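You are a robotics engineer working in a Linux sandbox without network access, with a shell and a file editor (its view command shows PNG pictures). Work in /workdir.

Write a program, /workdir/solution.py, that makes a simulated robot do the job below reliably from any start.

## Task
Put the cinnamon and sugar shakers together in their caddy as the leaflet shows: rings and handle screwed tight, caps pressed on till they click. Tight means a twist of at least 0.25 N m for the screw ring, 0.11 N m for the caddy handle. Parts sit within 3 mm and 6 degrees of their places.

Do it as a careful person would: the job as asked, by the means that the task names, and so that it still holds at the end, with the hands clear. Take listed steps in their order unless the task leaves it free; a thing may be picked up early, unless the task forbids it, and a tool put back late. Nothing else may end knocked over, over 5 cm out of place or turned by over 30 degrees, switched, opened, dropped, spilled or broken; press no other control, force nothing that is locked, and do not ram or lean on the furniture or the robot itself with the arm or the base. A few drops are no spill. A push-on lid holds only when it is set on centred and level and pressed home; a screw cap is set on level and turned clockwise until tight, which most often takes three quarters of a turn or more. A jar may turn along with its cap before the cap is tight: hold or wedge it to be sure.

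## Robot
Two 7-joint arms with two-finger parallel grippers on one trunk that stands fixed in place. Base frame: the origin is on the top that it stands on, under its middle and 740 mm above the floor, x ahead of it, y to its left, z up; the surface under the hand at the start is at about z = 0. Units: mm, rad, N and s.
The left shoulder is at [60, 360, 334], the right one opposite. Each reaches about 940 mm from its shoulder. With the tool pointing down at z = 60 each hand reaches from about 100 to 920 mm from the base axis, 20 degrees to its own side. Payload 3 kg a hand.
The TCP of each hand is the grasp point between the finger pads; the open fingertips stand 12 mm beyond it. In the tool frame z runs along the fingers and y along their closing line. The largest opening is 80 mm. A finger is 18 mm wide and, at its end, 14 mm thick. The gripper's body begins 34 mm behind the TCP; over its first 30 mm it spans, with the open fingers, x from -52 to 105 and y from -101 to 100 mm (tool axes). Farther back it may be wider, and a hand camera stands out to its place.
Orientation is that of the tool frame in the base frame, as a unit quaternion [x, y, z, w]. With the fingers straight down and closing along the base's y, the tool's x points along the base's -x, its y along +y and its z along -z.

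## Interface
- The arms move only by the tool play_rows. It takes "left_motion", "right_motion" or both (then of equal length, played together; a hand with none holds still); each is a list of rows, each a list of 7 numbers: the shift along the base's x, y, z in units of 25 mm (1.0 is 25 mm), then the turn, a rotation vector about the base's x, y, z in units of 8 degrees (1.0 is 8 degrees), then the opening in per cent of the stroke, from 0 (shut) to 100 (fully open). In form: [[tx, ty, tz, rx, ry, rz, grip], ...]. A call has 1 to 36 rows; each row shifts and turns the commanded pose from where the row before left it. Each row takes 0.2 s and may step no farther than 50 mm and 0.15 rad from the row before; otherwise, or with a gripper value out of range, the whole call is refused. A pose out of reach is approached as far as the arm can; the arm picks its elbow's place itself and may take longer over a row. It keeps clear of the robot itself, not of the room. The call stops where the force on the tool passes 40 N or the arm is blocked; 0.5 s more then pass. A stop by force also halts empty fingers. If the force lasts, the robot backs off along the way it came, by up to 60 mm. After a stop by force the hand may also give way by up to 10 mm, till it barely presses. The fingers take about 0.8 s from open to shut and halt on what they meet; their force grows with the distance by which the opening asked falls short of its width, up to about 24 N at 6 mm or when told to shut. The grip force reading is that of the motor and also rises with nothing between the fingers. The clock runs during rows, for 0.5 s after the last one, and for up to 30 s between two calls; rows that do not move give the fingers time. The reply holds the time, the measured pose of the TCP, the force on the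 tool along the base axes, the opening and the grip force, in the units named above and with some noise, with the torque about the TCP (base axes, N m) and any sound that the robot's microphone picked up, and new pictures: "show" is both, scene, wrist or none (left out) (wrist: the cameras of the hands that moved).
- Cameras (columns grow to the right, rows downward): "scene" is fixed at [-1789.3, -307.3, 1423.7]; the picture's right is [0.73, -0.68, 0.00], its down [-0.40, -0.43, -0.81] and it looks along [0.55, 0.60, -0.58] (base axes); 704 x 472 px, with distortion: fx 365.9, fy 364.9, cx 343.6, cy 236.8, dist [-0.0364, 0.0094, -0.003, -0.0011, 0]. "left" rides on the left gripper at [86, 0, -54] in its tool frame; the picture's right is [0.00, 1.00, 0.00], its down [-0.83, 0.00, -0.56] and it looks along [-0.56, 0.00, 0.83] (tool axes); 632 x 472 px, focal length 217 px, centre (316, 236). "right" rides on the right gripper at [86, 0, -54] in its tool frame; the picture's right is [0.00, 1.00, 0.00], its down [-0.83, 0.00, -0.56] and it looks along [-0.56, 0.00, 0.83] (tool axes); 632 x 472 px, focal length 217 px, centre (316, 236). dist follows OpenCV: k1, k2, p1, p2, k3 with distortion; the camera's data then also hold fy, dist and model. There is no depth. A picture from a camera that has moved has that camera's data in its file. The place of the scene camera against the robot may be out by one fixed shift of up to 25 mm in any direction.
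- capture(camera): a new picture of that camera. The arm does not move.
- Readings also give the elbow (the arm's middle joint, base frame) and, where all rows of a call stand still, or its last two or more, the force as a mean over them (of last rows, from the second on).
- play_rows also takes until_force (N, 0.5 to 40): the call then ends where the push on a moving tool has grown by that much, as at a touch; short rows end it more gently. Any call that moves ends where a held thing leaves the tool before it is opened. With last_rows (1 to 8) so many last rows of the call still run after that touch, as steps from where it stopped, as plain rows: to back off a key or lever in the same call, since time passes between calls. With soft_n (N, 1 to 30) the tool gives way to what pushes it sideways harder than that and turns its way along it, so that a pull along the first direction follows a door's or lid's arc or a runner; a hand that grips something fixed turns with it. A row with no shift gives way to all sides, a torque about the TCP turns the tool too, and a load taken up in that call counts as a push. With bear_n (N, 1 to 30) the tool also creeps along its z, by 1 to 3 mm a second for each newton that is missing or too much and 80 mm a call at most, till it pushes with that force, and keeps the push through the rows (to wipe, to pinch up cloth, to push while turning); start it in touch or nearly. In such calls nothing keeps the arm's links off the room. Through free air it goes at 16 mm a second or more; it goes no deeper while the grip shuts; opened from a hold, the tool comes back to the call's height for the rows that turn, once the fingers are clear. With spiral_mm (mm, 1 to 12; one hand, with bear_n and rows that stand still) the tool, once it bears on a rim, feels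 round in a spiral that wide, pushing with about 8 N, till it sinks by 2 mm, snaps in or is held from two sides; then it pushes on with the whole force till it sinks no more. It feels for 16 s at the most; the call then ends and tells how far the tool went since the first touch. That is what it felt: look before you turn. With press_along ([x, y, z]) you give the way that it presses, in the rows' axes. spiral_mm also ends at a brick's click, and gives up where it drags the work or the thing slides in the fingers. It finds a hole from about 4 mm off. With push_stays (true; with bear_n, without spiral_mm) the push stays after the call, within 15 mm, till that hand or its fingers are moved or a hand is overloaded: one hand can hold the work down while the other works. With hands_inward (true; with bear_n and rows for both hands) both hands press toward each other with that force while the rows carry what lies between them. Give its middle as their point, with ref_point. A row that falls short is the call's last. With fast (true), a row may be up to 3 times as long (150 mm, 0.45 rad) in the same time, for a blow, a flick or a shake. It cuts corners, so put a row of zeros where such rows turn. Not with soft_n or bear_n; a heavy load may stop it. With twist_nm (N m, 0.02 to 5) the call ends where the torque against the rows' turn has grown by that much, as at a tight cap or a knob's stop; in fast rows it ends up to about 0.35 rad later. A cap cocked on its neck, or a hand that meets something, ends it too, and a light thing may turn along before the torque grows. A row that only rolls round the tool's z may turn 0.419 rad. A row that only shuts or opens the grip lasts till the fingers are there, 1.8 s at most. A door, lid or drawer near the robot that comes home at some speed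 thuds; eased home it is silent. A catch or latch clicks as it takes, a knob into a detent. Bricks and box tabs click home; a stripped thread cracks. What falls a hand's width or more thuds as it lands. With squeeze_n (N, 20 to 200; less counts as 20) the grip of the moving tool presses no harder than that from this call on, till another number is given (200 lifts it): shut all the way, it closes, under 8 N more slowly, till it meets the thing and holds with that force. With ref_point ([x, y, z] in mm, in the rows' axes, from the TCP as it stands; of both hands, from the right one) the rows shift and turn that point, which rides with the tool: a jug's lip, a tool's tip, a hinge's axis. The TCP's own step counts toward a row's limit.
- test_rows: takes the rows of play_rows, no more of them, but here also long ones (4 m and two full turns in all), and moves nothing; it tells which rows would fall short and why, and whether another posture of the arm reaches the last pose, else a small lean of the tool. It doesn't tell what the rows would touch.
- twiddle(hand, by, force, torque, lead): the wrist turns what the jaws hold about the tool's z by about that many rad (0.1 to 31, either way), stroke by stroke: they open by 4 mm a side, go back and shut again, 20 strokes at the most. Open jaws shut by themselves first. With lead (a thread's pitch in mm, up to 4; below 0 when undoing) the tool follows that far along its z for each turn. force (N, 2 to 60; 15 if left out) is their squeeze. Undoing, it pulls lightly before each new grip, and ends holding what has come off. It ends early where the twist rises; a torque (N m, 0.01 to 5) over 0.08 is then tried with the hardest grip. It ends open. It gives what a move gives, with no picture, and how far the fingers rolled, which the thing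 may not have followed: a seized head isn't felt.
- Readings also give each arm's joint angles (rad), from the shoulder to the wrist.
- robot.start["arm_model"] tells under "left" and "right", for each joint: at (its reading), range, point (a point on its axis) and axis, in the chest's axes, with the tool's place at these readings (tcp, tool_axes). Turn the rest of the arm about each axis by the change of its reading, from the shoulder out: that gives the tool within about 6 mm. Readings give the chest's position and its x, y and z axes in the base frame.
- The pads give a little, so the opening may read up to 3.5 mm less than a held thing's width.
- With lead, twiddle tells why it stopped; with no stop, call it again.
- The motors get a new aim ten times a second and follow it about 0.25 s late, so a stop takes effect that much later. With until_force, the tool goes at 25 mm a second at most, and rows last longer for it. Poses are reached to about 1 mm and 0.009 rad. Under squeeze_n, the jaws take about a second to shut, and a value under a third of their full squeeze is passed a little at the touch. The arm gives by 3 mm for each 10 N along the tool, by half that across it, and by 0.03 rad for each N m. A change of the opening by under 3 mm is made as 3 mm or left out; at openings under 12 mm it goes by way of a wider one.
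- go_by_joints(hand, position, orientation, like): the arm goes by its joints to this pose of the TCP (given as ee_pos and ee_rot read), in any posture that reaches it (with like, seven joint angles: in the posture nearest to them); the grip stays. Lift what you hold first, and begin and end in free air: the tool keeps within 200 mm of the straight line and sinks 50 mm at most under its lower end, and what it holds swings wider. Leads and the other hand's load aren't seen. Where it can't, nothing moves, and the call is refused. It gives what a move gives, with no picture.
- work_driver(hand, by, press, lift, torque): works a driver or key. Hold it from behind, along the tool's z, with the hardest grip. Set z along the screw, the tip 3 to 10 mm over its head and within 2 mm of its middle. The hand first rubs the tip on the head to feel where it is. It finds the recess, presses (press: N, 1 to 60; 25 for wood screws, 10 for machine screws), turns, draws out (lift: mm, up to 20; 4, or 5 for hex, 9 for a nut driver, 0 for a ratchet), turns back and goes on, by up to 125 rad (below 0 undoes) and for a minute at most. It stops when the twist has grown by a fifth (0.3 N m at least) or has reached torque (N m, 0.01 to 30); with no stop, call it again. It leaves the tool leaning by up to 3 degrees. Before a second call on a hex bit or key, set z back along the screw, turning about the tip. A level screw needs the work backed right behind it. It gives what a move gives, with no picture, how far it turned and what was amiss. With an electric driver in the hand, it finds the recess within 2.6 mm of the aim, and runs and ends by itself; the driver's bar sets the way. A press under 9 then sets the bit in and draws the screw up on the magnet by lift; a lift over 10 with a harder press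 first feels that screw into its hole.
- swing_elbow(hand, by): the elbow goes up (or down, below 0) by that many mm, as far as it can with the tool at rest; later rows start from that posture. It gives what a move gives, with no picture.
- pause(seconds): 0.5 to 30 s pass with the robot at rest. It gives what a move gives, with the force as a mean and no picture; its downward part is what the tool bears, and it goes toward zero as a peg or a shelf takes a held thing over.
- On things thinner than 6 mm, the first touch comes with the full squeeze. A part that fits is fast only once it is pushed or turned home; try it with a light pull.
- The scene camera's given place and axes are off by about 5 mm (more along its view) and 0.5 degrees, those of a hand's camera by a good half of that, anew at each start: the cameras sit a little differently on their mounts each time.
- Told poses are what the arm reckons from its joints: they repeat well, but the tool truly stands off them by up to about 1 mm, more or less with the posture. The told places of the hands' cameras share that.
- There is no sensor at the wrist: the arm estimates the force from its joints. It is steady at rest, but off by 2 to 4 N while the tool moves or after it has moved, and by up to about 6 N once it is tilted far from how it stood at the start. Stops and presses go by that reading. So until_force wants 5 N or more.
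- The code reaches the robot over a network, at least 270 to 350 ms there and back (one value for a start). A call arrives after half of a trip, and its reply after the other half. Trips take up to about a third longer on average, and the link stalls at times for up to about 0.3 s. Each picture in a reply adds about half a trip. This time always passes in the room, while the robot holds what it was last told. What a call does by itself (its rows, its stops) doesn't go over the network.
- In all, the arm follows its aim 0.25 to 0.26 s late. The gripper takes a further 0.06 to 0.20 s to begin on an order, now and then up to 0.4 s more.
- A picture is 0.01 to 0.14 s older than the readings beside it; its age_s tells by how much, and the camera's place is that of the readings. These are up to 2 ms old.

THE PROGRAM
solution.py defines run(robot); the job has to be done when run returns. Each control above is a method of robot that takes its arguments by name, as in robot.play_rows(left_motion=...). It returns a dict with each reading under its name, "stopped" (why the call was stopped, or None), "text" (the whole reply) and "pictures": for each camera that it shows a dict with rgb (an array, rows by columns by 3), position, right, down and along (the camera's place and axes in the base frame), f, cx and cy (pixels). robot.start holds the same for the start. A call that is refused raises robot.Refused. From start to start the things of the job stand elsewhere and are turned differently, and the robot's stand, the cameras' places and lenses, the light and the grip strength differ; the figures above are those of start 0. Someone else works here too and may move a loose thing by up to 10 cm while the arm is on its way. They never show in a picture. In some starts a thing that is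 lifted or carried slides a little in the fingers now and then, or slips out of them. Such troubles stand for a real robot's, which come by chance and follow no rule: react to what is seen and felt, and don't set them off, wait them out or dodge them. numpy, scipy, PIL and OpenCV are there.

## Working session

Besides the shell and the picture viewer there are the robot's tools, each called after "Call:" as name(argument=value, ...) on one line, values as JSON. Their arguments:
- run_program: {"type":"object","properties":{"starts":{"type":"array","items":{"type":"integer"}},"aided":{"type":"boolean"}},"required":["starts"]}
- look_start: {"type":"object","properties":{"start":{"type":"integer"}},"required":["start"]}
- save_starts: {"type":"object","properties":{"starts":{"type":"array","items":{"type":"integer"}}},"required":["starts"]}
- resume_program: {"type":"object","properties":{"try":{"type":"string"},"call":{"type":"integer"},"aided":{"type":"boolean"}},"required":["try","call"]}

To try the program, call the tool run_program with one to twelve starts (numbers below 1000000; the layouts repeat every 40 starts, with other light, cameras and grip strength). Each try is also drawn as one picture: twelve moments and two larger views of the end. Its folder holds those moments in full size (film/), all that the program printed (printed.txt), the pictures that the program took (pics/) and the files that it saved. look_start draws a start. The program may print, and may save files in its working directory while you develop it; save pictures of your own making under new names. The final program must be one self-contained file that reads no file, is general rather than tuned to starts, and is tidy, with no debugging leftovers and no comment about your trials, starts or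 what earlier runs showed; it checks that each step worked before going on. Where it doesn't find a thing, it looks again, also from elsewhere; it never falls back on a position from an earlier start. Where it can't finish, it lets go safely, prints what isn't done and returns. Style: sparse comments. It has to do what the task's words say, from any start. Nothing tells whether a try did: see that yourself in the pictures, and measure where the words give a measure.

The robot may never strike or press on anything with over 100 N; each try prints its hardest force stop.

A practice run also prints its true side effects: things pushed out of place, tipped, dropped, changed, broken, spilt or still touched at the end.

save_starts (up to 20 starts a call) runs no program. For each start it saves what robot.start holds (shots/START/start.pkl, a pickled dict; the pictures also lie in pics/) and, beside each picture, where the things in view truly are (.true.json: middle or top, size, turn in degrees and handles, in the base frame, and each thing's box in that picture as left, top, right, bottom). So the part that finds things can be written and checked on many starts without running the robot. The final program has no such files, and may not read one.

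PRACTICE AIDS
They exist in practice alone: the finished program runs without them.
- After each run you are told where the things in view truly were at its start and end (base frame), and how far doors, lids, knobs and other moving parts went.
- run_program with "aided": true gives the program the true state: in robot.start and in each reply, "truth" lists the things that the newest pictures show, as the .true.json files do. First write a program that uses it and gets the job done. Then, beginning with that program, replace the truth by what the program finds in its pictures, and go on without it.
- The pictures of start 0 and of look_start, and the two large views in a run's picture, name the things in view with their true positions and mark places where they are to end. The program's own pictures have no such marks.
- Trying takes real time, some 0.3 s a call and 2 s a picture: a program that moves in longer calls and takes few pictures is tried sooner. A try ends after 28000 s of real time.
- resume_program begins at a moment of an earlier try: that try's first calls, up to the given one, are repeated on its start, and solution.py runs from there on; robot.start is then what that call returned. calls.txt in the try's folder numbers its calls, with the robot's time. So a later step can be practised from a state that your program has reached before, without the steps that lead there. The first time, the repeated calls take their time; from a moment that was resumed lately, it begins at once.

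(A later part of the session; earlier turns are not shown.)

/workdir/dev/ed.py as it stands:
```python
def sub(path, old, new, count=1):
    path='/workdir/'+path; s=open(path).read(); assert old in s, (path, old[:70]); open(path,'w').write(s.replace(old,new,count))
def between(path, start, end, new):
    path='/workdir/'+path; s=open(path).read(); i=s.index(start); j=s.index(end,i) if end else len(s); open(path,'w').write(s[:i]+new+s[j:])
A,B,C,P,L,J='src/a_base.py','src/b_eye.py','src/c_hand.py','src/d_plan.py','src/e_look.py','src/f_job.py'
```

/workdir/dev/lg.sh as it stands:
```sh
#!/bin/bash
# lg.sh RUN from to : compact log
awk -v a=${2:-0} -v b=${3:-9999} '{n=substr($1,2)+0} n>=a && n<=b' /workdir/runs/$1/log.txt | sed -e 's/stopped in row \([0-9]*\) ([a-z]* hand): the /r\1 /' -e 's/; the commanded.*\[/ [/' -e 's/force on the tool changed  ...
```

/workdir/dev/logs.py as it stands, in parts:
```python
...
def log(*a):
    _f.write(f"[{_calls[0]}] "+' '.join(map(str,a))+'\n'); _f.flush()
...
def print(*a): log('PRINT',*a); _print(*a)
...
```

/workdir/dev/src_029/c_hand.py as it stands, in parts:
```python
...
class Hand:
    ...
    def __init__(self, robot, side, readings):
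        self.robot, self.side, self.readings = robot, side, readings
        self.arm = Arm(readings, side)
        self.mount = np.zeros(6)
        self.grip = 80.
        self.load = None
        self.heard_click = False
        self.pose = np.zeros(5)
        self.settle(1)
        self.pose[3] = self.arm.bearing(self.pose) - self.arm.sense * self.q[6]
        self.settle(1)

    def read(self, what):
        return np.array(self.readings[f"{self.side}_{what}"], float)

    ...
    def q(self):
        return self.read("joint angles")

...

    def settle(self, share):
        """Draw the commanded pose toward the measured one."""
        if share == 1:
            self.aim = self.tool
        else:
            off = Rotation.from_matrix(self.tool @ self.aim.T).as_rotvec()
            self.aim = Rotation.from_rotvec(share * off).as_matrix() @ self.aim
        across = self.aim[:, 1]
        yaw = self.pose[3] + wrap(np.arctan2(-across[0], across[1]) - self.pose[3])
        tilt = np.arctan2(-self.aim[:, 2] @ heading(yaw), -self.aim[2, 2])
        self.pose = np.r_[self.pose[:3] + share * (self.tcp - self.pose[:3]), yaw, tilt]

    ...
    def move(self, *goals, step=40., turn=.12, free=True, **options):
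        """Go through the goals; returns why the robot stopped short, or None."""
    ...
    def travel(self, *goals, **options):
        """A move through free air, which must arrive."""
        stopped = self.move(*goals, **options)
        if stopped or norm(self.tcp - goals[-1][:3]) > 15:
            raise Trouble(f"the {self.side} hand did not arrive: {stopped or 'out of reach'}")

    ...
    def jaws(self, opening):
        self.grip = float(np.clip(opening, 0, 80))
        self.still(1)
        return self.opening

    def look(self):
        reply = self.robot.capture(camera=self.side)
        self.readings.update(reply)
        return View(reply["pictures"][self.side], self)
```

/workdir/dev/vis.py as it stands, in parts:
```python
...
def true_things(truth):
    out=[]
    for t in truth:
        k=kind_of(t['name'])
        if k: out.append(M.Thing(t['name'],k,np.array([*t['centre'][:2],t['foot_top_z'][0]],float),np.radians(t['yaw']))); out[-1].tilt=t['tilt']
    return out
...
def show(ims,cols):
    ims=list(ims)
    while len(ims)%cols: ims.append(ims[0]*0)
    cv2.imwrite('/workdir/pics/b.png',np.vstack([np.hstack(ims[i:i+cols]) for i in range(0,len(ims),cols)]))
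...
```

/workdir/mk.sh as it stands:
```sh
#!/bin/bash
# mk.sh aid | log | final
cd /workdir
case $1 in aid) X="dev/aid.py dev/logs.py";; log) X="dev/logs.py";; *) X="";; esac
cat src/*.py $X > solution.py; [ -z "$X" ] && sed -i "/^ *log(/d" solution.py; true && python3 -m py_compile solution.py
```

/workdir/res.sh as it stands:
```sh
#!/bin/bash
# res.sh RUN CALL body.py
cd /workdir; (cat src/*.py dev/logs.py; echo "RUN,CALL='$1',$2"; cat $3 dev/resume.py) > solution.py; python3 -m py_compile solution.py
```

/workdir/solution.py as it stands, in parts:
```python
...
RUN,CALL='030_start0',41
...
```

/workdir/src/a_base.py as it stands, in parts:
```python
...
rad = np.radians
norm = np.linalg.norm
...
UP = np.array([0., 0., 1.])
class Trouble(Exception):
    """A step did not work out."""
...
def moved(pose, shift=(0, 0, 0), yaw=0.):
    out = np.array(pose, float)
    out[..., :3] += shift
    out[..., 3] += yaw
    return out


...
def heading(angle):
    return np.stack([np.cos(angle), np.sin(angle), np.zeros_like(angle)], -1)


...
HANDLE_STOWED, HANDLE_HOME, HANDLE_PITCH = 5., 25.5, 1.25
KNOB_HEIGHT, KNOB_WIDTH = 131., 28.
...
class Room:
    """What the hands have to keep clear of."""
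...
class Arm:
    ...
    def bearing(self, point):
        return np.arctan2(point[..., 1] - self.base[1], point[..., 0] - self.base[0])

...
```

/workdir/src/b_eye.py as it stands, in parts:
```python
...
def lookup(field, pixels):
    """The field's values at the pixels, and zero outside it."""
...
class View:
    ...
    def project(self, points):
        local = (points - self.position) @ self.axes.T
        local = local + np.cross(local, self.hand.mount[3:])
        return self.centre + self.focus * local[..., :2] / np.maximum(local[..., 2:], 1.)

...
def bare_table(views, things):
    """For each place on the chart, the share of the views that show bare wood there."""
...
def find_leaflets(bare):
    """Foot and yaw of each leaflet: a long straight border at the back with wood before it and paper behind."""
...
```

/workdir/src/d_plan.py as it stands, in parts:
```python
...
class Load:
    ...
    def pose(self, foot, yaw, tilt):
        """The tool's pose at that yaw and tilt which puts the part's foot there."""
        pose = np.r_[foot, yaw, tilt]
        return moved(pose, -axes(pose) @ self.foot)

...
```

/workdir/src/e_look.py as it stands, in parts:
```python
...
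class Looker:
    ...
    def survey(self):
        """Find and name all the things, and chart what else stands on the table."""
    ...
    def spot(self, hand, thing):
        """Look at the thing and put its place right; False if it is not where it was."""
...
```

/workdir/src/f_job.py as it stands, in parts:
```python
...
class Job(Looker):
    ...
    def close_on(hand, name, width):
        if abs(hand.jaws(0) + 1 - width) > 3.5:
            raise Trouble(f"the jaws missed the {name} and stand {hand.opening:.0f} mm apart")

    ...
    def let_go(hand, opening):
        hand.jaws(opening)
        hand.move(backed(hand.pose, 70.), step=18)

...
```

Call:
resume_program(try="030_start0", call=561, aided=true)

```text
start 0: the program ran to its end; ended at 1254 s after 73 calls; force stops 0; side effects: none; picture: runs/031_start0/film.png
truly, at the start (base frame, mm): shaker caddy middle [160.0, -85.0, 19.0], turned 173.0 degrees; cinnamon shaker middle [208.0, 18.0, 41.0], turned 31.0 degrees; gold sieve middle [390.0, 230.0, 12.0], turned -134.0 degrees; sugar shaker middle [239.0, 212.0, 41.0], turned 22.0 degrees; silver sieve middle [239.0, -251.0, 12.0], turned 9.0 degrees; screw ring middle [385.0, -143.0, 7.0], turned 73.0 degrees; brown cap middle [303.0, -9.0, 8.0], turned -49.0 degrees; screw ring middle [304.0, 104.0, 7.0], turned 163.0 degrees; white cap middle [297.0, -95.0, 8.0], turned 135.0 degrees; caddy handle middle [269.0, 357.0, 77.0], turned 76.0 degrees; leaflet middle [574.0, -21.0, 133.0], turned -95.0 degrees; candied cherry middle [373.0, -495.0, 14.0], turned 20.0 degrees; candied orange middle [374.0, -563.0, 12.0], turned -15.0 degrees; fruit dish middle [317.0, -530.0, 6.0], turned -90.0 degrees; candied pumpkin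 strip middle [319.0, -562.0, 11.0], turned 9.0 degrees; candied orange middle [261.0, -497.0, 12.0], turned 18.0 degrees
truly, at the end (base frame, mm): shaker caddy middle [399.0, 92.0, 19.0], turned -111.0 degrees; cinnamon shaker middle [415.0, 133.0, 49.0], turned -178.0 degrees; sugar shaker middle [384.0, 50.0, 49.0], turned 81.0 degrees; screw ring middle [415.0, 133.0, 86.0], turned 72.0 degrees; brown cap middle [415.0, 133.0, 103.0], turned -53.0 degrees; screw ring middle [384.0, 50.0, 86.0], turned 163.0 degrees; white cap middle [384.0, 51.0, 103.0], turned 142.0 degrees; fruit dish middle [317.0, -1030.0, 6.0], turned -90.0 degrees; candied orange middle [319.0, -1064.0, 12.0], turned 21.0 degrees
The shakers stand assembled in their caddy.
```

```bash
cd /workdir && cut -c1-250 runs/031_start0/log.txt | head -64
```

```text
[0] [399.3   96.7  158.    -0.16   0.02] [ 1.18  0.32 -0.25  2.15  0.16  0.69  0.98]
[1] at [398.7  98.2 156.8] [399.01  98.41 156.59   1.71   0.02] [0.1 1.2 0.5] [-0.13  0.06 -0.12] [ 0.89  0.32  0.04  2.13 -0.04  0.71 -0.74]
[2] closed [398.7  98.2 156.8] 27.8 [0.3 1.4 0.4] [-0.14  0.08 -0.11]
[3] pressed [398.9  98.4 156.8] 27.8 [-2.1 -1.7 11.8] [-0.26  0.27 -0.09]
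[4] more [399.2  98.4 156.7] 27.8 [-1.8 -3.2  9.8] [-0.08  0.19  0.13] -0.595
[5] more [399.7  99.9 156.7] 27.6 [0.2 1.3 8.8] [-0.27  0.14  0.5 ] -0.44
[7] released [399.5  99.9 156.6] [-0.1  0.3  0.2] [-0.07  0.03 -0.14] [('shaker caddy', [399.0, 96.0, 19.0], -101.0, [0.0, 38.0]), ('caddy handle', [399.0, 96.0, 98.0], 24.0, [26.0, 169.0])]
[8] at [399.7  98.3 156.3] [399.31  98.44 156.44   1.71   0.02] [-0.3  0.6 -1.6] [ 0.01  0.1  -0.15] [ 0.92  0.32  0.02  2.14 -0.03  0.7  -0.75]
[9] closed [399.3  98.3 156.1] 27.8 [-2.4  0.9 -1.4] [ 0.02 -0.06 -0.12]
[10] pressed [399.   98.4 155.9] 27.8 [-4.8 -3.3  8.9] [-0.09 -0.05 -0.16]
[11] more [399.3  99.2 155.7] 28.1 [-3.1  2.2  9.8] [-0.29  0.05  0.24] -0.597
[12] more [399.8  99.4 155.5] 27.6 [2.1 1.7 8.3] [-0.08  0.18  0.43] -0.44
[14] released [399.8  99.2 155.4] [1.8 1.8 0.5] [-0.12  0.08 -0.03] [('shaker caddy', [399.0, 96.0, 19.0], -101.0, [0.0, 38.0]), ('caddy handle', [399.0, 96.0, 98.0], 23.0, [26.0, 169.0])]
[15] at [399.   98.6 156.2] [399.1   98.53 156.41   1.71   0.02] [ 0.3  0.7 -2.4] [-0.07  0.16 -0.05] [ 0.9   0.32  0.04  2.14 -0.03  0.7  -0.75]
[16] closed [398.7  98.8 156.2] 27.8 [-0.6  0.6 -2. ] [-0.06  0.12 -0.03]
[17] pressed [398.8  98.9 156.2] 27.8 [-3.1 -2.9  8.7] [-0.17  0.21 -0.04]
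[18] more [399.4 100.  156.4] 27.8 [-0.5  0.   8.2] [-0.07  0.18  0.23] -0.592
[19] more [399.9 100.2 155.9] 27.6 [-2.6  2.9  8.7] [-0.22 -0.17  0.28] -0.435
[21] released [399.8 100.2 155.8] [-1.4  2.3 -0.6] [-0.3  -0.09 -0.12] [('shaker caddy', [399.0, 96.0, 19.0], -102.0, [0.0, 38.0]), ('caddy handle', [399.0, 96.0, 98.0], 23.0, [26.0, 169.0])]
[22] at [399.1  98.3 156.4] [399.13  98.44 156.47   1.71   0.02] [-1.   1.4 -1.3] [-0.04  0.01 -0.11] [ 0.89  0.32  0.05  2.14 -0.04  0.7  -0.75]
[23] closed [399.   98.2 156.5] 27.6 [-1.9  1.3 -1.3] [-0.06  0.   -0.11]
[24] pressed [399.   98.3 156.5] 27.6 [-4.4 -2.6  9.8] [-0.14  0.07 -0.1 ]
[25] more [400.1  99.2 156.2] 28.1 [-0.7  0.8  8.4] [0.   0.11 0.44] -0.59
[26] more [401.1  99.8 156.1] 27.6 [2.7 5.6 6.8] [-0.2   0.04  0.18] -0.421
[28] released [401.2  99.8 156. ] [-0.4  2.1 -0.8] [-0.06 -0.07 -0.05] [('shaker caddy', [400.0, 96.0, 19.0], -105.0, [0.0, 38.0]), ('caddy handle', [400.0, 96.0, 98.0], 19.0, [26.0, 169.0])]
[29] at [399.   98.3 157. ] [399.1   98.44 156.65   1.71   0.02] [ 0.   0.8 -0.8] [0.02 0.16 0.1 ] [ 0.87  0.32  0.07  2.14 -0.05  0.7  -0.74]
[30] closed [399.4  98.3 157. ] 27.6 [ 0.8 -0.6 -1.6] [0.17 0.04 0.11]
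[31] pressed [399.6  98.6 156.6] 27.6 [-1.5 -3.6  9.4] [-0.02  0.17  0.08]
[32] more [399.7  99.4 156.5] 27.8 [0.9 2.2 8.1] [-0.26 -0.03  0.41] -0.576
[33] more [401.1 100.1 156.4] 27.6 [6.8 5.4 5.6] [-0.24 -0.01  0.14] -0.41
[35] released [401.2 100.1 156.3] [0.2 0.6 0.1] [-0.11  0.13  0.02] [('shaker caddy', [401.0, 94.0, 19.0], -108.0, [0.0, 38.0]), ('caddy handle', [401.0, 94.0, 98.0], 17.0, [26.0, 169.0])]
[36] at [399.1  98.  155.7] [399.13  98.35 156.26   1.71   0.02] [0.8 1.6 0.3] [-0.13  0.17 -0.1 ] [ 0.86  0.32  0.08  2.14 -0.06  0.7  -0.73]
[37] closed [399.3  98.  156.1] 27.6 [ 2.7  0.8 -0.1] [ 0.    0.25 -0.11]
[38] pressed [399.8  98.1 156.1] 27.6 [-0.3 -2.6 10. ] [-0.3   0.24 -0.19]
[39] more [400.6  99.9 155.8] 27.6 [2.6 1.7 8.4] [-0.36 -0.01  0.28] -0.572
[40] more [400.4  99.  155.7] 27.6 [0.2 1.  7.8] [-0.18  0.02  0.13] -0.408
[42] released [400.4  99.  155.6] [-1.3  0.8  0.4] [-0.05 -0.08 -0.13] [('shaker caddy', [399.0, 92.0, 19.0], -111.0, [0.0, 38.0]), ('caddy handle', [399.0, 92.0, 98.0], 14.0, [26.0, 169.0])]
[43] at [399.1  98.1 156.8] [399.13  98.38 156.59   1.71   0.02] [0.3 0.4 0.1] [-0.08  0.1  -0.11] [ 0.85  0.32  0.09  2.13 -0.07  0.71 -0.73]
[44] closed [398.8  98.2 156.6] 27.6 [-1.5  0.5 -0.4] [-0.09  0.01 -0.08]
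[45] pressed [398.6  98.5 156.5] 27.6 [-4.5 -2.  10.4] [-0.36 -0.05 -0.1 ]
[46] more [399.3  99.1 156.2] 27.1 [-2.4  1.   8.1] [-0.15  0.1   0.31] -0.578
[47] more [400.6  99.1 155.3] 27.4 [4.5 5.  6.8] [-0.58  0.25  0.31] -0.405
[49] released [400.7  99.1 155.2] [ 0.7  3.6 -0.2] [-0.36  0.03 -0.01] [('shaker caddy', [399.0, 92.0, 19.0], -111.0, [0.0, 38.0]), ('caddy handle', [399.0, 92.0, 98.0], 14.0, [26.0, 169.0])]
[50] at [399.4  98.  156.5] [399.22  98.35 156.5    1.71   0.02] [-2.2  3.4 -1.7] [-0.32 -0.19 -0.07] [ 0.83  0.32  0.1   2.13 -0.07  0.71 -0.72]
[51] closed [398.8  98.3 156.2] 27.6 [-1.6  2.9 -2.8] [-0.31 -0.1  -0.1 ]
[52] pressed [398.6  98.6 156.1] 27.6 [-6.  -1.   8.2] [-0.36 -0.2  -0.12]
[53] more [399.2  99.6 155.8] 27.4 [1.  1.4 7.7] [-0.13  0.08  0.3 ] -0.571
[54] more [400.4  99.2 155.3] 27.4 [ 1.3 -0.2  7.1] [-0.28  0.07  0.27] -0.398
[56] released [400.4  99.1 155.2] [-0.8  1.5 -0.1] [-0.15  0.04  0.03] [('shaker caddy', [399.0, 92.0, 19.0], -111.0, [0.0, 38.0]), ('caddy handle', [399.0, 92.0, 98.0], 14.0, [26.0, 169.0])]
[57] at [399.   98.2 156.5] [399.1   98.41 156.5    1.71   0.02] [ 0.   0.1 -1.4] [ 0.02  0.01 -0.13] [ 0.82  0.32  0.12  2.13 -0.08  0.71 -0.72]
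[58] closed [398.8  98.2 156.1] 27.6 [-1.3  0.8 -1.2] [-0.02 -0.14 -0.09]
[59] pressed [398.8  98.4 156.1] 27.6 [-3.9 -3.2  9.7] [-0.13 -0.04 -0.09]
[60] more [399.4  99.  155.8] 27.4 [-4.1  1.5 11.6] [-0.28 -0.01  0.32] -0.567
[61] more [400.7  99.1 155.3] 27.6 [0.4 0.3 6.3] [-0.26 -0.05  0.07] -0.394
[63] released [400.8  99.  155.2] [-1.7  1.5 -1. ] [-0.18 -0.12 -0.11] [('shaker caddy', [399.0, 92.0, 19.0], -111.0, [0.0, 38.0]), ('caddy handle', [399.0, 92.0, 98.0], 14.0, [26.0, 169.0])]
[64] at [398.9  98.1 155.8] [399.07  98.38 156.29   1.71   0.02] [ 0.1  1.9 -1.2] [-0.12  0.04 -0.05] [ 0.81  0.32  0.13  2.13 -0.09  0.71 -0.71]
[65] closed [398.7  98.1 155.6] 27.6 [-0.5  2.2 -1.7] [-0.13  0.12 -0.12]
[66] pressed [398.6  98.3 155.6] 27.6 [-3.9 -1.1  6.3] [-0.15  0.04 -0.1 ]
[67] more [399.3  99.3 155.4] 27.1 [0.5 1.5 6.5] [-0.19  0.19  0.37] -0.56
[68] more [400.5  98.9 155. ] 27.6 [2.8 0.  6.4] [-0.29  0.18  0.09] -0.396
[70] released [400.5  98.9 154.9] [ 0.5  1.5 -0.6] [-0.2   0.12 -0.15] [('shaker caddy', [399.0, 92.0, 19.0], -111.0, [0.0, 38.0]), ('caddy handle', [399.0, 92.0, 98.0], 14.0, [26.0, 169.0])]
[70] PRINT The shakers stand assembled in their caddy.
[73] cpu 0.577019977
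```

```bash
cd /workdir && cat > dev/b3.py <<'EOF'
def _body(self):
    hand=self.hands[1]; hand.look()
    log(hand.tcp,hand.pose,hand.q,hand.opening,hand.read('wrist_force'),hand.read('ft_torque'),[(t['name'],t['centre'],t['yaw'],t['foot_top_z']) for t in self.readings['truth'] if 'caddy' in t['name']])
    raise SystemExit
EOF
./res.sh 030_start0 41 dev/b3.py
```

```text
(no output)
```

Call:
resume_program(try="030_start0", call=609, aided=true)

```text
start 0: the program ran to its end; ended at 1214 s after 1 calls; force stops 0; side effects: duo handle is still touched; picture: runs/032_start0/film.png
truly, at the start (base frame, mm): shaker caddy middle [160.0, -85.0, 19.0], turned 173.0 degrees; cinnamon shaker middle [208.0, 18.0, 41.0], turned 31.0 degrees; gold sieve middle [390.0, 230.0, 12.0], turned -134.0 degrees; sugar shaker middle [239.0, 212.0, 41.0], turned 22.0 degrees; silver sieve middle [239.0, -251.0, 12.0], turned 9.0 degrees; screw ring middle [385.0, -143.0, 7.0], turned 73.0 degrees; brown cap middle [303.0, -9.0, 8.0], turned -49.0 degrees; screw ring middle [304.0, 104.0, 7.0], turned 163.0 degrees; white cap middle [297.0, -95.0, 8.0], turned 135.0 degrees; caddy handle middle [269.0, 357.0, 77.0], turned 76.0 degrees; leaflet middle [574.0, -21.0, 133.0], turned -95.0 degrees; candied cherry middle [373.0, -495.0, 14.0], turned 20.0 degrees; candied orange middle [374.0, -563.0, 12.0], turned -15.0 degrees; fruit dish middle [317.0, -530.0, 6.0], turned -90.0 degrees; candied pumpkin strip middle [319.0, -562.0, 11.0], turned 9.0 degrees; candied orange middle [261.0, -497.0, 12.0], turned 18.0 degrees
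truly, at the end (base frame, mm): shaker caddy middle [399.0, 97.0, 19.0], turned -100.0 degrees; cinnamon shaker middle [407.0, 140.0, 49.0], turned -168.0 degrees; sugar shaker middle [392.0, 53.0, 49.0], turned 91.0 degrees; screw ring middle [407.0, 140.0, 86.0], turned 82.0 degrees; brown cap middle [407.0, 140.0, 103.0], turned -42.0 degrees; screw ring middle [392.0, 53.0, 86.0], turned 174.0 degrees; white cap middle [392.0, 54.0, 103.0], turned 152.0 degrees; caddy handle middle [399.0, 97.0, 98.0], turned 34.0 degrees; leaflet middle [574.0, -21.0, 133.0], turned -95.0 degrees; handle holder middle [269.0, 358.0, 15.0], turned -104.0 degrees
```

```bash
cd /workdir && cut -c1-350 runs/032_start0/log.txt | head -4; sed -n '560,600p' runs/030_start0/calls.txt | awk '{printf "%s:%s ", $1,$2}'; grep -n "def screw_handle" -A32 runs/030_start0/solution.py
```

```text
[1] [399.6  98.  157.3] [399.6   98.   157.3   -1.82   0.01] [ 2.14  0.96 -1.33  2.06  1.11  1.11  2.07] 27.8 [-1.1  1.1 -1.1] [-0.1   0.03 -0.07] [('shaker caddy', [399.0, 97.0, 19.0], -100.0, [0.0, 38.0]), ('caddy handle', [399.0, 97.0, 98.0], 34.0, [26.0, 169.0])]
[1] cpu 0.06634364100000001
560:1122.6 561:1158.8 562:1162.7 563:1163.7 564:1165.1 565:1166.1 566:1167.0 567:1168.0 568:1169.0 569:1170.0 570:1171.0 571:1172.0 572:1173.0 573:1174.0 574:1175.8 575:1176.7 576:1178.1 577:1179.1 578:1180.1 579:1181.1 580:1182.1 581:1183.0 582:1184.0 583:1185.0 584:1186.0 585:1187.0 586:1188.8 587:1189.8 588:1191.2 589:1192.2 590:1193.2 591:1194.1 592:1195.1 593:1196.1 594:1197.1 595:1198.1 596:1199.0 597:1200.0 598:1201.8 599:1202.8 600:1204.7 1880:    def screw_handle(self, handle):
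1881-        """Run the handle down, then turn it tight while pressing the caddy onto the table."""
1882-        hand, pose = self.hover(self.upright_stances(handle.pos + KNOB_HEIGHT * UP, 48., [handle]), handle, 48.)
1883-        self.reach_in(hand, pose)
1884-        for _ in range(3):
1885-            reply = self.robot.twiddle(hand=hand.side, by=30, force=15, torque=.14, lead=HANDLE_PITCH)
1886-            self.readings.update(reply)
1887-            hand.settle(1)
1888-            log("twiddle", hand.tcp, hand.q, hand.opening, [l for l in reply["text"].splitlines() if not l.startswith(("left_", "right_", "chest", "head", "time"))])
1889-            if "twist" in reply["text"]:
1890-                break
1891-        handle.pos[2] = HANDLE_HOME
1892-        for _ in range(8):
1893-            hand.travel(np.r_[handle.pos + KNOB_HEIGHT * UP, pose[3:]])
1894-            self.close_on(hand, handle.name, KNOB_WIDTH)
1895-            hand.move(moved(hand.pose, -5 * UP), free=False)
1896-            slack = hand.read("ft_torque")[2]
1897-            for _ in range(8):
1898-                if hand.read("ft_torque")[2] - slack < .36:
1899-                    hand.move(moved(hand.pose, yaw=-rad(2.5)), free=False)
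1900-                    log("more", hand.read("ft_torque")[2] - slack, hand.read("wrist_force"))
1901-            borne = hand.read("ft_torque")[2]
1902-            hand.jaws(48)
1903-            log("released", borne - hand.read("ft_torque")[2])
1904-            if borne - hand.read("ft_torque")[2] > .2:
1905-                self.let_go(hand, 48)
1906-                if self.spot(hand, handle):
1907-                    return
1908-                break
1909-        raise Trouble("the handle does not come tight")
1910-
1911-    def assemble(self):
1912-        self.survey()
```

```bash
cd /workdir && cat > dev/e21.py <<'EOF'
from ed import *
sub(C,'''        self.pose = np.zeros(5)
        self.settle(1)
        self.pose[3] = self.arm.bearing(self.pose) - self.arm.sense * self.q[6]
        self.settle(1)
''','''        self.take_bearings()
''')
sub(C,'''    def settle(self, share):''','''    def take_bearings(self):
        """Take the pose from the readings; the wrist's joint tells how far round the yaw has gone."""
        self.pose = np.r_[self.tcp, self.arm.bearing(self.tcp) - self.arm.sense * self.q[6], 0]
        self.settle(1)

    def settle(self, share):''')
sub(C,'''    def look(self):''','''    def twiddle(self, **options):
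        reply = self.robot.twiddle(hand=self.side, **options)
        self.readings.update(reply)
        self.take_bearings()
        log("twiddle", self.tcp, self.q, self.opening, [l for l in reply["text"].splitlines() if not l.startswith(("left_", "right_", "chest", "head", "time"))])
        return reply["stopped"]

    def look(self):''')
between(J,'''        for _ in range(3):
            reply = self.robot.twiddle''','    def assemble','''        any(hand.twiddle(by=30, force=15, torque=.14, lead=HANDLE_PITCH) for _ in range(3))
        handle.pos[2], proof = HANDLE_HOME, 0
        for _ in range(8):
            hand.travel(np.r_[handle.pos + KNOB_HEIGHT * UP, pose[3:]])
            self.close_on(hand, handle.name, KNOB_WIDTH)
            hand.move(moved(hand.pose, -5 * UP), free=False)
            slack = hand.read("ft_torque")[2]
            for _ in range(5):
                if hand.read("ft_torque")[2] - slack < .3:
                    hand.move(moved(hand.pose, yaw=-rad(4)), free=False)
                    log("more", hand.read("ft_torque")[2] - slack, hand.read("wrist_force"))
            borne = hand.read("ft_torque")[2]
            hand.jaws(48)
            log("released", borne - hand.read("ft_torque")[2])
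            proof += borne - hand.read("ft_torque")[2] > .2
            if proof > 1:
                break
        self.let_go(hand, 48)
        if not self.spot(hand, handle) or proof < 2:
            raise Trouble("the handle does not come tight")

''')
EOF
cd dev && python3 e21.py && cd .. && ./mk.sh log
```

```text
(no output)
```

Call:
run_program(starts=[3,0,1,16], aided=true)

```text
start 3: the program ran to its end; ended at 987 s after 438 calls; force stops 0; side effects: none; picture: runs/033_start3/film.png
truly, at the start (base frame, mm): shaker caddy middle [323.0, -133.0, 19.0], turned -96.0 degrees; cinnamon shaker middle [241.0, -382.0, 41.0], turned 21.0 degrees; gold sieve middle [314.0, 44.0, 12.0], turned -63.0 degrees; sugar shaker middle [506.0, 127.0, 41.0], turned -11.0 degrees; silver sieve middle [334.0, -378.0, 12.0], turned -164.0 degrees; screw ring middle [216.0, -227.0, 7.0], turned -114.0 degrees; brown cap middle [230.0, -112.0, 8.0], turned 114.0 degrees; screw ring middle [141.0, 18.0, 7.0], turned -88.0 degrees; white cap middle [131.0, 237.0, 8.0], turned -106.0 degrees; caddy handle middle [323.0, 127.0, 77.0], turned 96.0 degrees; leaflet middle [592.0, -202.0, 133.0], turned -83.0 degrees; handle holder middle [323.0, 127.0, 15.0], turned -84.0 degrees; candied cherry middle [373.0, -596.0, 14.0], turned 20.0 degrees; candied cherry middle [317.0, -599.0, 14.0], turned -1.0 degrees
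truly, at the end (base frame, mm): shaker caddy middle [340.0, -120.0, 19.0], turned -97.0 degrees; cinnamon shaker middle [345.0, -77.0, 49.0], turned 118.0 degrees; sugar shaker middle [335.0, -165.0, 49.0], turned 138.0 degrees; screw ring middle [335.0, -165.0, 86.0], turned -101.0 degrees; brown cap middle [344.0, -77.0, 103.0], turned 134.0 degrees; screw ring middle [345.0, -77.0, 86.0], turned -69.0 degrees; white cap middle [334.0, -165.0, 103.0], turned -90.0 degrees; caddy handle middle [340.0, -120.0, 98.0], turned 79.0 degrees
The shakers stand assembled in their caddy.

start 0: the program ran to its end; ended at 874 s after 442 calls; force stops 1, the hardest at 40 N; side effects: none; picture: runs/033_start0/film.png
truly, at the start (base frame, mm): shaker caddy middle [160.0, -85.0, 19.0], turned 173.0 degrees; cinnamon shaker middle [208.0, 18.0, 41.0], turned 31.0 degrees; gold sieve middle [390.0, 230.0, 12.0], turned -134.0 degrees; sugar shaker middle [239.0, 212.0, 41.0], turned 22.0 degrees; silver sieve middle [239.0, -251.0, 12.0], turned 9.0 degrees; screw ring middle [385.0, -143.0, 7.0], turned 73.0 degrees; brown cap middle [303.0, -9.0, 8.0], turned -49.0 degrees; screw ring middle [304.0, 104.0, 7.0], turned 163.0 degrees; white cap middle [297.0, -95.0, 8.0], turned 135.0 degrees; caddy handle middle [269.0, 357.0, 77.0], turned 76.0 degrees; leaflet middle [574.0, -21.0, 133.0], turned -95.0 degrees; candied cherry middle [373.0, -495.0, 14.0], turned 20.0 degrees; candied orange middle [374.0, -563.0, 12.0], turned -15.0 degrees; fruit dish middle [317.0, -530.0, 6.0], turned -90.0 degrees; candied pumpkin strip middle [319.0, -562.0, 11.0], turned 9.0 degrees; candied orange middle [261.0, -497.0, 12.0], turned 18.0 degrees
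truly, at the end (base frame, mm): shaker caddy middle [399.0, 101.0, 19.0], turned -100.0 degrees; cinnamon shaker middle [416.0, 144.0, 54.0], turned 179.0 degrees; sugar shaker middle [393.0, 58.0, 49.0], turned -171.0 degrees; screw ring middle [427.0, 144.0, 90.0], turned 72.0 degrees; brown cap middle [432.0, 144.0, 106.0], turned -52.0 degrees; screw ring middle [393.0, 58.0, 86.0], turned 177.0 degrees; white cap middle [393.0, 58.0, 103.0], turned 155.0 degrees; fruit dish middle [317.0, -1030.0, 6.0], turned -90.0 degrees; candied orange middle [319.0, -1064.0, 12.0], turned 21.0 degrees
Trying again with the sugar shaker: stopped in row 14 (right hand): the force on the tool passed its limit at 40 N (the readings are from after the stop); the commanded pose is now the measured one
Not finished: the handle could not be brought to its place

start 1: the program ran to its end; ended at 290 s after 147 calls; force stops 0; side effects: none; picture: runs/033_start1/film.png
truly, at the start (base frame, mm): shaker caddy middle [301.0, 145.0, 19.0], turned 58.0 degrees; cinnamon shaker middle [209.0, -211.0, 41.0], turned -100.0 degrees; gold sieve middle [388.0, 297.0, 12.0], turned 92.0 degrees; sugar shaker middle [468.0, 292.0, 41.0], turned 44.0 degrees; silver sieve middle [138.0, -108.0, 12.0], turned 134.0 degrees; screw ring middle [269.0, -19.0, 7.0], turned -41.0 degrees; screw ring middle [168.0, 195.0, 7.0], turned -46.0 degrees; white cap middle [377.0, 374.0, 8.0], turned -12.0 degrees; caddy handle middle [246.0, 306.0, 77.0], turned 59.0 degrees; leaflet middle [510.0, 24.0, 133.0], turned -85.0 degrees; handle holder middle [246.0, 306.0, 15.0], turned -121.0 degrees
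truly, at the end (base frame, mm): shaker caddy middle [340.0, -140.0, 19.0], turned 80.0 degrees; cinnamon shaker middle [231.0, -337.0, 25.0], turned 75.0 degrees; gold sieve middle [388.0, 297.0, 12.0], turned 92.0 degrees; sugar shaker middle [468.0, 292.0, 41.0], turned 44.0 degrees; silver sieve middle [138.0, -108.0, 12.0], turned 134.0 degrees; screw ring middle [269.0, -19.0, 7.0], turned -41.0 degrees; screw ring middle [168.0, 195.0, 7.0], turned -46.0 degrees; white cap middle [377.0, 374.0, 8.0], turned -12.0 degrees; caddy handle middle [246.0, 306.0, 77.0], turned 59.0 degrees; candied orange middle [319.0, -964.0, 12.0], turned 21.0 degrees; fruit dish middle [317.0, -930.0, 6.0], turned -90.0 degrees; paper crown middle [302.0, -1075.0, 20.0], turned -90.0 degrees
Trying again with the cinnamon shaker: it slipped out of the fingers
Not finished: the fingers met something on their way

start 16: the program ran to its end; ended at 201 s after 95 calls; force stops 0; side effects: none; picture: runs/033_start16/film.png
truly, at the start (base frame, mm): shaker caddy middle [360.0, -409.0, 19.0], turned -80.0 degrees; gold sieve middle [382.0, 49.0, 12.0], turned 149.0 degrees; sugar shaker middle [107.0, 101.0, 41.0], turned 45.0 degrees; silver sieve middle [191.0, -276.0, 12.0], turned 48.0 degrees; screw ring middle [131.0, -453.0, 7.0], turned 80.0 degrees; brown cap middle [396.0, -38.0, 8.0], turned 15.0 degrees; screw ring middle [228.0, 81.0, 7.0], turned 153.0 degrees; white cap middle [293.0, -138.0, 8.0], turned -64.0 degrees; leaflet middle [578.0, -95.0, 133.0], turned -86.0 degrees; candied cherry middle [373.0, -595.0, 14.0], turned 20.0 degrees; candied cherry middle [317.0, -598.0, 14.0], turned -1.0 degrees; candied orange middle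 [261.0, -597.0, 12.0], turned 18.0 degrees; fruit dish middle [317.0, -630.0, 6.0], turned -90.0 degrees; candied orange middle [374.0, -663.0, 12.0], turned -15.0 degrees; candied pumpkin strip middle [319.0, -662.0, 11.0], turned 9.0 degrees; candied fig middle [257.0, -661.0, 18.0], turned -15.0 degrees
truly, at the end (base frame, mm): shaker caddy middle [360.0, -409.0, 19.0], turned -80.0 degrees; cinnamon shaker middle [239.0, -44.0, 41.0], turned 8.0 degrees; gold sieve middle [382.0, 49.0, 12.0], turned 149.0 degrees; sugar shaker middle [107.0, 101.0, 41.0], turned 45.0 degrees; silver sieve middle [191.0, -276.0, 12.0], turned 48.0 degrees; screw ring middle [131.0, -453.0, 7.0], turned 80.0 degrees; brown cap middle [450.0, 210.0, 8.0], turned 27.0 degrees; screw ring middle [228.0, 81.0, 7.0], turned 153.0 degrees; white cap middle [293.0, -138.0, 8.0], turned -64.0 degrees; caddy handle middle [316.0, 218.0, 77.0], turned 125.0 degrees
Trying again: the caddy could not be brought to its place
Trying again: the caddy could not be brought to its place
Not finished: the caddy could not be brought to its place
```

```bash
cd /workdir; dev/lg.sh 033_start0 54 150 170 | grep -vE "pinpoint|true|TAKE_ST" | head -60; echo ...; dev/lg.sh 033_start0 150 600 170 | grep -E "OFF|PRINT|left the|BRING|SPIRAL|felt|released|cpu" | tail -40
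```

```text
[54] found [304.4 104.26 0. ] 0.87
[54] found [160.35 -83.98 0. ] 0.77
[54] found [207.99 17.79 0. ] 0.73
[54] found [ 384.67 -142.23 0. ] 0.73
[54] found [302.47 -8.55 0. ] 0.72
[54] found [296.48 -94.28 0. ] 0.68
[54] found [269.44 357.44 0. ] 0.68
[54] found [ 239.44 -250.66 0. ] 0.66
[54] found [390.34 230.02 0. ] 0.62
[54] found [239.07 213.06 0. ] 0.54
[54] label 1 0.33 1.37
[54] label 1 0.44 1.68
[54] label 1 0.33 1.69
[54] label 1 0.52 0.48
[54] label -1 0.27 -0.05
[54] label -1 0.39 -0.02
[54] labels 2.2377129988916566
[54] mounts [array([-1.33, 1.88, -0.58, 0.1 , -0.13, 0.09]), array([ 0.69, -1.08, 0.61, 0.25, -0.05, -0.01])] leaflets [[618.48, -21.94, -0.09], [667.0, -784.0, 0.0]]
[54] BRING caddy caddy
[59] GRASP caddy left:[160. -84. 24.] y-97 t15
[63] DELIVER caddy left:[400. 100. 24.] y-10 t15 caddy 
[68] play_rows left [400.3, 100.8, 33.1] [-0.3, 0.0, -2.9] r5 touch []
[68] touch [0.63 0.74 8.7 ]
[69] play_rows left [400.2, 100.8, 32.9] [0.9, -1.0, 0.4] r3 touch []
[69] touch [0.53 0.74 8.5 ]
[72] BRING cinnamon shaker cinnamon shaker
[80] GRASP cinnamon shaker right:[208. 18. 60.] y54 t0
[84] DELIVER cinnamon shaker right:[407. 146. 68.] y41 t0 cinnamon shaker 
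[87] load cinnamon shaker 0.56 [0.03 0.1 ]
[90] play_rows right [406.2, 145.0, 68.2] [-0.1, 2.3, -1.1] r18 touch []
[90] touch [-0.4 0.25 -0. ]
[93] doubt sugar shaker 0.29 59
[93] FOLLOW sugar shaker
[93] BRING sugar shaker sugar shaker
[98] GRASP sugar shaker right:[239. 213. 60.] y133 t0
[102] DELIVER sugar shaker right:[391. 56. 68.] y112 t0 sugar shaker 
[104] play_rows right [375.9, 92.3, 108.1] [-0.3, 2.0, -1.9] r14 force on the tool passed its limit at 40 N (the readings are from after th []
[104] PRINT Trying again with the sugar shaker: r14 force on the tool passed its limit at 40 N (the readings are from after the stop); the commanded pose is now the measu
[104] RECOVER
[104] PUT_BACK 
[107] play_rows right [240.2, 211.6, 82.3] [-1.3, 1.8, 0.9] r5 touch []
[108] play_rows right [239.9, 211.7, 82.4] [0.2, 1.6, 0.5] r4 touch []
[108] touch [ 0.02 0.39 22.8 ]
[109] play_rows right [240.1, 211.8, 82.4] [0.4, 0.6, -0.1] r3 touch []
[109] touch [ 0.22 0.49 22.8 ]
[117] GRASP sugar shaker right:[230. 221. 60.] y134 t0
[121] DELIVER sugar shaker right:[391. 56. 68.] y112 t0 sugar shaker 
[124] load sugar shaker 0.44 [0.02 0.97]
[127] play_rows right [391.2, 57.4, 67.4] [-0.3, 2.5, -1.6] r17 touch []
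[127] touch [-0.21 -0.03 0.87]
[130] BRING gold sieve gold sieve
[135] GRASP gold sieve right:[390. 230. 22.] y61 t0
[139] DELIVER gold sieve right:[406. 146. 106.] y56 t0 gold sieve 
[142] load gold sieve 0.56 [ 0.5 -0.05]
[145] play_rows right [406.1, 144.3, 105.6] [-1.0, 1.1, 1.1] r12 touch []
[145] touch [ 0.86 0.15 -0.06]
[148] BRING silver sieve silver sieve
...
[169] BRING first ring first ring
[224] BRING second ring second ring
[299] released [0.1 0.06]
[305] released [0.53 0.64]
[333] released [0.53 0.54]
[339] BRING brown cap brown cap
[373] BRING white cap white cap
[407] BRING handle handle
[422] OFF caddy [399. 101. 0.] err [ 9.4 -1.6 0. ] tilt 0 dyaw -13
[422] OFF cinnamon shaker [413. 142. 6.] err [11.6 -3.3 2. ] tilt 14 dyaw 0
[422] OFF gold sieve [424. 138. 79.] err [0.6 0.7 5. ] tilt 14 dyaw 0
[422] OFF first ring [422. 139. 75.] err [ 2.6 -0.3 3.5] tilt 14 dyaw 0
[422] OFF brown cap [426. 138. 91.] err [-1.4 0.7 5. ] tilt 14 dyaw 0
[422] OFF handle [394. 115. 70.] err [ 5. -12.5 -0. ] tilt 22 dyaw 0
[428] OFF caddy [399. 101. 0.] err [12.9 2.8 0. ] tilt 0 dyaw -15
[428] OFF cinnamon shaker [415. 144. 7.] err [14.4 -1.4 1. ] tilt 17 dyaw 0
[428] OFF gold sieve [429. 142. 78.] err [0.4 0.6 6. ] tilt 17 dyaw 0
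[428] OFF sugar shaker [392. 58. 8.] err [2.6 5.9 0. ] tilt 0 dyaw 0
[428] OFF silver sieve [393. 58. 84.] err [1.6 5.9 0. ] tilt 0 dyaw 0
[428] OFF first ring [426. 142. 73.] err [3.4 0.6 5.5] tilt 17 dyaw 0
[428] OFF brown cap [431. 142. 89.] err [-1.6 0.6 7. ] tilt 17 dyaw 0
[428] OFF second ring [392. 58. 79.] err [ 2.6 5.9 -0.5] tilt 0 dyaw 0
[428] OFF white cap [393. 58. 95.] err [1.6 5.9 1. ] tilt 0 dyaw 0
[428] OFF handle [390. 123. 81.] err [ 10.6 -21.2 -11.6] tilt 38 dyaw 0
[434] OFF caddy [399. 101. 0.] err [15. 4.8 0. ] tilt 0 dyaw -14
[434] OFF cinnamon shaker [416. 144. 7.] err [15.2 0.7 1. ] tilt 17 dyaw 0
[434] OFF gold sieve [430. 144. 78.] err [1.2 0.7 6. ] tilt 17 dyaw 0
[434] OFF sugar shaker [393. 58. 8.] err [4.1 7.7 0. ] tilt 0 dyaw 0
[434] OFF silver sieve [393. 58. 84.] err [ 4.1 7.7 -0. ] tilt 0 dyaw 0
[434] OFF first ring [427. 144. 72.] err [4.2 0.7 6.5] tilt 17 dyaw 0
[434] OFF brown cap [432. 144. 89.] err [-0.8 0.7 7. ] tilt 17 dyaw 0
[434] OFF second ring [393. 58. 79.] err [ 4.1 7.7 -0.5] tilt 0 dyaw 0
[434] OFF white cap [393. 58. 95.] err [4.1 7.7 1. ] tilt 0 dyaw 0
[434] OFF handle [426. 102. -5.] err [-12. 3.8 35. ] tilt 109 dyaw 0
[439] PRINT Not finished: the handle could not be brought to its place
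[442] cpu 54.273571348999994
```

```bash
cd /workdir && dev/lg.sh 033_start0 407 425 170; echo; dev/lg.sh 033_start1 60 600 170 | grep -vE "found|label|pinpoint\?" | head -70; echo; dev/lg.sh 033_start16 50 600 170 | grep -vE "found|label|pinpoint\?" | head -50
```

```text
[407] pinpoint? white cap [392.58 58.62 96. ]
[407] pinpoint white cap 0.67 [392.5 58.93 96. ]
[407] true white cap [392. 58. 95.] err [0.5 0.9 1. ] tilt 0 dyaw 0
[407] BRING handle handle
[407] TAKE_STANCE right:[270. 358. 117.] y-16 t30 
[415] GRASP handle right:[270. 358. 117.] y-16 t30
[416] pinpoint? handle [269.59 357.56 5. ]
[416] pinpoint handle 0.82 [269.07 357.56 5. ]
[416] true handle [269. 357. 5.] err [0.1 0.6 0. ] tilt 0 dyaw 0
[419] DELIVER handle right:[399. 102. 142.] y-66 t30 handle 
[422] load handle 0.24 [-0.01 -0. ]
[422] pinpoint? caddy [399.08 101.9 0. ]
[422] pinpoint caddy 0.53 [408.36 99.44 0. ]
[422] OFF caddy [399. 101. 0.] err [ 9.4 -1.6 0. ] tilt 0 dyaw -13
[422] OFF cinnamon shaker [413. 142. 6.] err [11.6 -3.3 2. ] tilt 14 dyaw 0
[422] OFF gold sieve [424. 138. 79.] err [0.6 0.7 5. ] tilt 14 dyaw 0
[422] OFF first ring [422. 139. 75.] err [ 2.6 -0.3 3.5] tilt 14 dyaw 0
[422] OFF brown cap [426. 138. 91.] err [-1.4 0.7 5. ] tilt 14 dyaw 0
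[422] OFF handle [394. 115. 70.] err [ 5. -12.5 -0. ] tilt 22 dyaw 0
[425] touch [ 0.51 -0.25 -5.7 ]

[63] GRASP caddy right:[302. 144. 24.] y-32 t0
[64] pinpoint caddy 0.72 [301.27 144.4 0. ]
[64] true caddy [301. 145. 0.] err [ 0.3 -0.6 0. ] tilt 0 dyaw 0
[67] DELIVER caddy right:[ 340. -140. 24.] y-10 t0 caddy 
[72] play_rows right [339.3, -140.2, 24.0] [0.2, -1.2, -2.0] r10 touch []
[72] touch [-0.31 -0.27 0.2 ]
[75] pinpoint caddy 0.71 [ 339.93 -140.64 0. ]
[75] true caddy [ 340. -140. 0.] err [-0.1 -0.6 0. ] tilt 0 dyaw 0
[75] BRING cinnamon shaker cinnamon shaker
[75] TAKE_STANCE left:[ 209. -212. 60.] y-105 t0 
[83] GRASP cinnamon shaker left:[ 209. -212. 60.] y-105 t0
[84] pinpoint cinnamon shaker 0.63 [ 208.02 -212.39 0. ]
[84] true cinnamon shaker [ 209. -211. 0.] err [-1. -1.4 0. ] tilt 0 dyaw 0
[87] DELIVER cinnamon shaker left:[ 332. -185. 68.] y-93 t0 cinnamon shaker 
[89] play_rows left [281.5, -219.2, 105.5] [-2.6, 0.3, -0.3] r5 held thing left the tool []
[89] PRINT Trying again with the cinnamon shaker: it slipped out of the fingers
[89] RECOVER
[91] OVERLOOK [ 281.51 -218.9 41. ]
[91] TAKE_STANCE left:[ 282. -219. 205.] y-84 t0 
[96] FOLLOW cinnamon shaker [ 281.51 -218.9 41. ] 
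[96] seek [ 239.35 -308.2 25. ] [157. 90.] 0.36 126
[96] OVERLOOK [ 411.51 -218.9 41. ]
[96] TAKE_STANCE left:[ 412. -219. 205.] y-74 t0 
[101] FOLLOW cinnamon shaker [ 411.51 -218.9 41. ] 
[101] seek [ 268.23 -333.91 25. ] [105. 90.] 0.16 159
[101] OVERLOOK [281.51 -88.9 41. ]
[101] TAKE_STANCE left:[282. -89. 205.] y-79 t0 
[106] FOLLOW cinnamon shaker [281.51 -88.9 41. ] 
[106] seek [340.51 -56.31 25. ] [162. 90.] 0.13 125
[106] OVERLOOK [ 151.51 -218.9 41. ]
[106] OVERLOOK [ 281.51 -348.9 41. ]
[131] FOLLOW cinnamon shaker [389.89 109.64 0. ] 
[131] seek [364.91 -12.29 25. ] [167. 90.] 0.1 79
[131] FOLLOW cinnamon shaker [230.17 110.93 0. ] 
[131] seek [135.54 237.41 25. ] [130. 90.] 0.2 59
[131] FOLLOW cinnamon shaker [229.87 340.83 0. ] 
[131] seek [127.36 259.75 25. ] [138. 90.] 0.25 74
[131] FOLLOW cinnamon shaker [391.08 339.84 0. ] 
[131] seek [270.06 212.43 25. ] [362. 90.] 0.09 160
[131] FOLLOW cinnamon shaker [390.88 569.63 0. ] 
[131] seek [494.67 639.03 25. ] [91. 90.] 0.18 111
[131] FOLLOW cinnamon shaker [231.47 570.23 0. ] 
[131] seek [304.37 637.01 25. ] [269. 90.] 0.11 159
[131] FOLLOW cinnamon shaker [ 393.38 -351.19 0. ] 
[131] seek [ 258.14 -331.44 25. ] [181. 90.] 0.33 112
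[131] FOLLOW cinnamon shaker [ 232.83 -351.39 0. ] 
[131] seek [ 236.9 -320.67 25. ] [163. 90.] 0.59 88
[131] CLEAR_FOR cinnamon shaker cinnamon shaker 
[131] DRAG_OUT cinnamon shaker
[131] TAKE_STANCE left:[ 227. -298. 25.] y53 t45 
[139] pinpoint cinnamon shaker 0.52 [ 274.87 -332.51 25. ]
[139] OFF cinnamon shaker [ 236. -319. -9.] err [ 38.9 -13.5 34. ] tilt 90 dyaw 0
[141] play_rows left [237.5, -281.2, 45.9] [-2.0, -0.4, -2.2] r5 touch []
[142] play_rows left [235.7, -285.0, 42.4] [-1.3, 0.0, -1.5] r6 touch []
[142] PRINT Not finished: the fingers met something on their way
[142] RECOVER
[147] cpu 56.731748499

[54] OVERLOOK [ 478.36 -386.79 0. ] [3.32 2.88 3.76]
[54] TAKE_STANCE right:[ 478. -387. 280.] y190 t0 
[61] OVERLOOK [ 242.22 -429.66 0. ] [ 0.18 -0.26 0.62]
[61] OVERLOOK [ 469.3 -458.39 0. ] [2.71 2.27 3.15]
[61] TAKE_STANCE right:[ 469. -458. 280.] y130 t0 
[66] OVERLOOK [ 275.86 -493.5 0. ] [0.79 0.35 1.23]
[66] OVERLOOK [ 444.71 -322.94 0. ] [3.93 3.5 4.37]
[66] TAKE_STANCE right:[ 445. -323. 280.] y-110 t0 
[71] OVERLOOK [ 251.28 -358.06 0. ] [-0.43 -0.87 0.01]
[71] mounts [array([-0.16, 1.67, 1.56, -0. , 0.1 , 0.27]), array([ 0.97, -0.34, -0.25, 0.07, -0.02, 0.3 ])] leaflets [[620.48, -90.06, 0.09], [470.01, -489.52, 0.21]]
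[71] BRING brown cap 
[71] TAKE_STANCE right:[397. -38. 14.] y44 t0 
[76] GRASP brown cap right:[397. -38. 14.] y44 t0
[77] pinpoint brown cap 0.75 [395.65 -38.36 0. ]
[77] true brown cap [396. -38. 0.] err [-0.3 -0.4 0. ] tilt 0 dyaw 0
[80] DELIVER brown cap right:[450. 210. 14.] y56 t0 brown cap 
[85] play_rows right [451.1, 210.7, 14.4] [-1.4, -0.2, 1.3] r12 touch []
[85] touch [0.8 0.26 0.2 ]
[88] pinpoint brown cap 0.72 [449.5 209.69 0. ]
[88] doubt holder 0.26 84
[88] FOLLOW holder
[88] seek [315.61 218.68 15. ] [35. 0.] 0.61 95
[88] true brown cap [450. 210. 0.] err [-0.5 -0.3 0. ] tilt 0 dyaw 0
[88] BRING caddy caddy
[88] CLEAR_FOR caddy caddy 
[88] DRAG_OUT caddy
[88] PRINT Trying again: the caddy could not be brought to its place
[88] RECOVER
[90] BRING caddy caddy
[90] CLEAR_FOR caddy caddy 
[90] DRAG_OUT caddy
[90] PRINT Trying again: the caddy could not be brought to its place
[90] RECOVER
[92] BRING caddy caddy
[92] CLEAR_FOR caddy caddy 
[92] DRAG_OUT caddy
[92] PRINT Not finished: the caddy could not be brought to its place
[92] RECOVER
[95] cpu 40.075563467
```

```bash
cd /workdir && cat > dev/chart.py <<'EOF'
# chart.py RUN... : bare chart + leaflets + clutter
import sys; from vis import *
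ims=[]
for name in sys.argv[1:]:
    R=Run(name); room=pickle.load(open(f'/workdir/runs/{name}/room.pkl','rb'))
    for h,m in zip(R.hands.values(),room['mounts']): h.mount=m
    V=R.survey(); T=true_things(R.truth)
    bare=M.bare_table(V[:10],T); L=M.find_leaflets(bare)
    acc=0;W=1e-9
    for v in V:
        px=v.project(M.Room.CHART); w=M.lookup(v.clear,px)*(300/M.norm(M.Room.CHART-v.position,axis=-1))**6
        acc=acc+M.lookup(np.float32(v.rgb),px)*w[...,None]; W=W+w
    top=np.uint8(acc/W[...,None])[...,::-1].copy(); b=cv2.cvtColor(np.uint8(bare*255),cv2.COLOR_GRAY2BGR)
    b[room['clutter']<1]=(0,0,200)
    for f,y in L:
        e=[((f+s*210*M.heading(y+np.pi/2)-M.Room.CORNER)/2)[1::-1].astype(int) for s in(-1,1)]
        cv2.line(b,tuple(e[0]),tuple(e[1]),(0,255,0),2)
    print(name,[(f,round(np.degrees(y))) for f,y in L])
    ims.append(cv2.resize(np.hstack([top[::-1,::-1],b[::-1,::-1]]),None,fx=.75,fy=.75,interpolation=cv2.INTER_AREA))
show(ims,1)
EOF
cd dev && python3 chart.py 033_start16 033_start1 033_start0
```

```text
033_start16 [(array([ 486., -104.,    0.]), 4), (array([ 532., -588.,    0.]), 0)]
033_start1 [(array([416.,  14.,   0.]), 5), (array([ 530., -684.,    0.]), 0)]
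033_start0 [(array([480., -12.,   0.]), -5), (array([ 528., -782.,    0.]), 0)]
```

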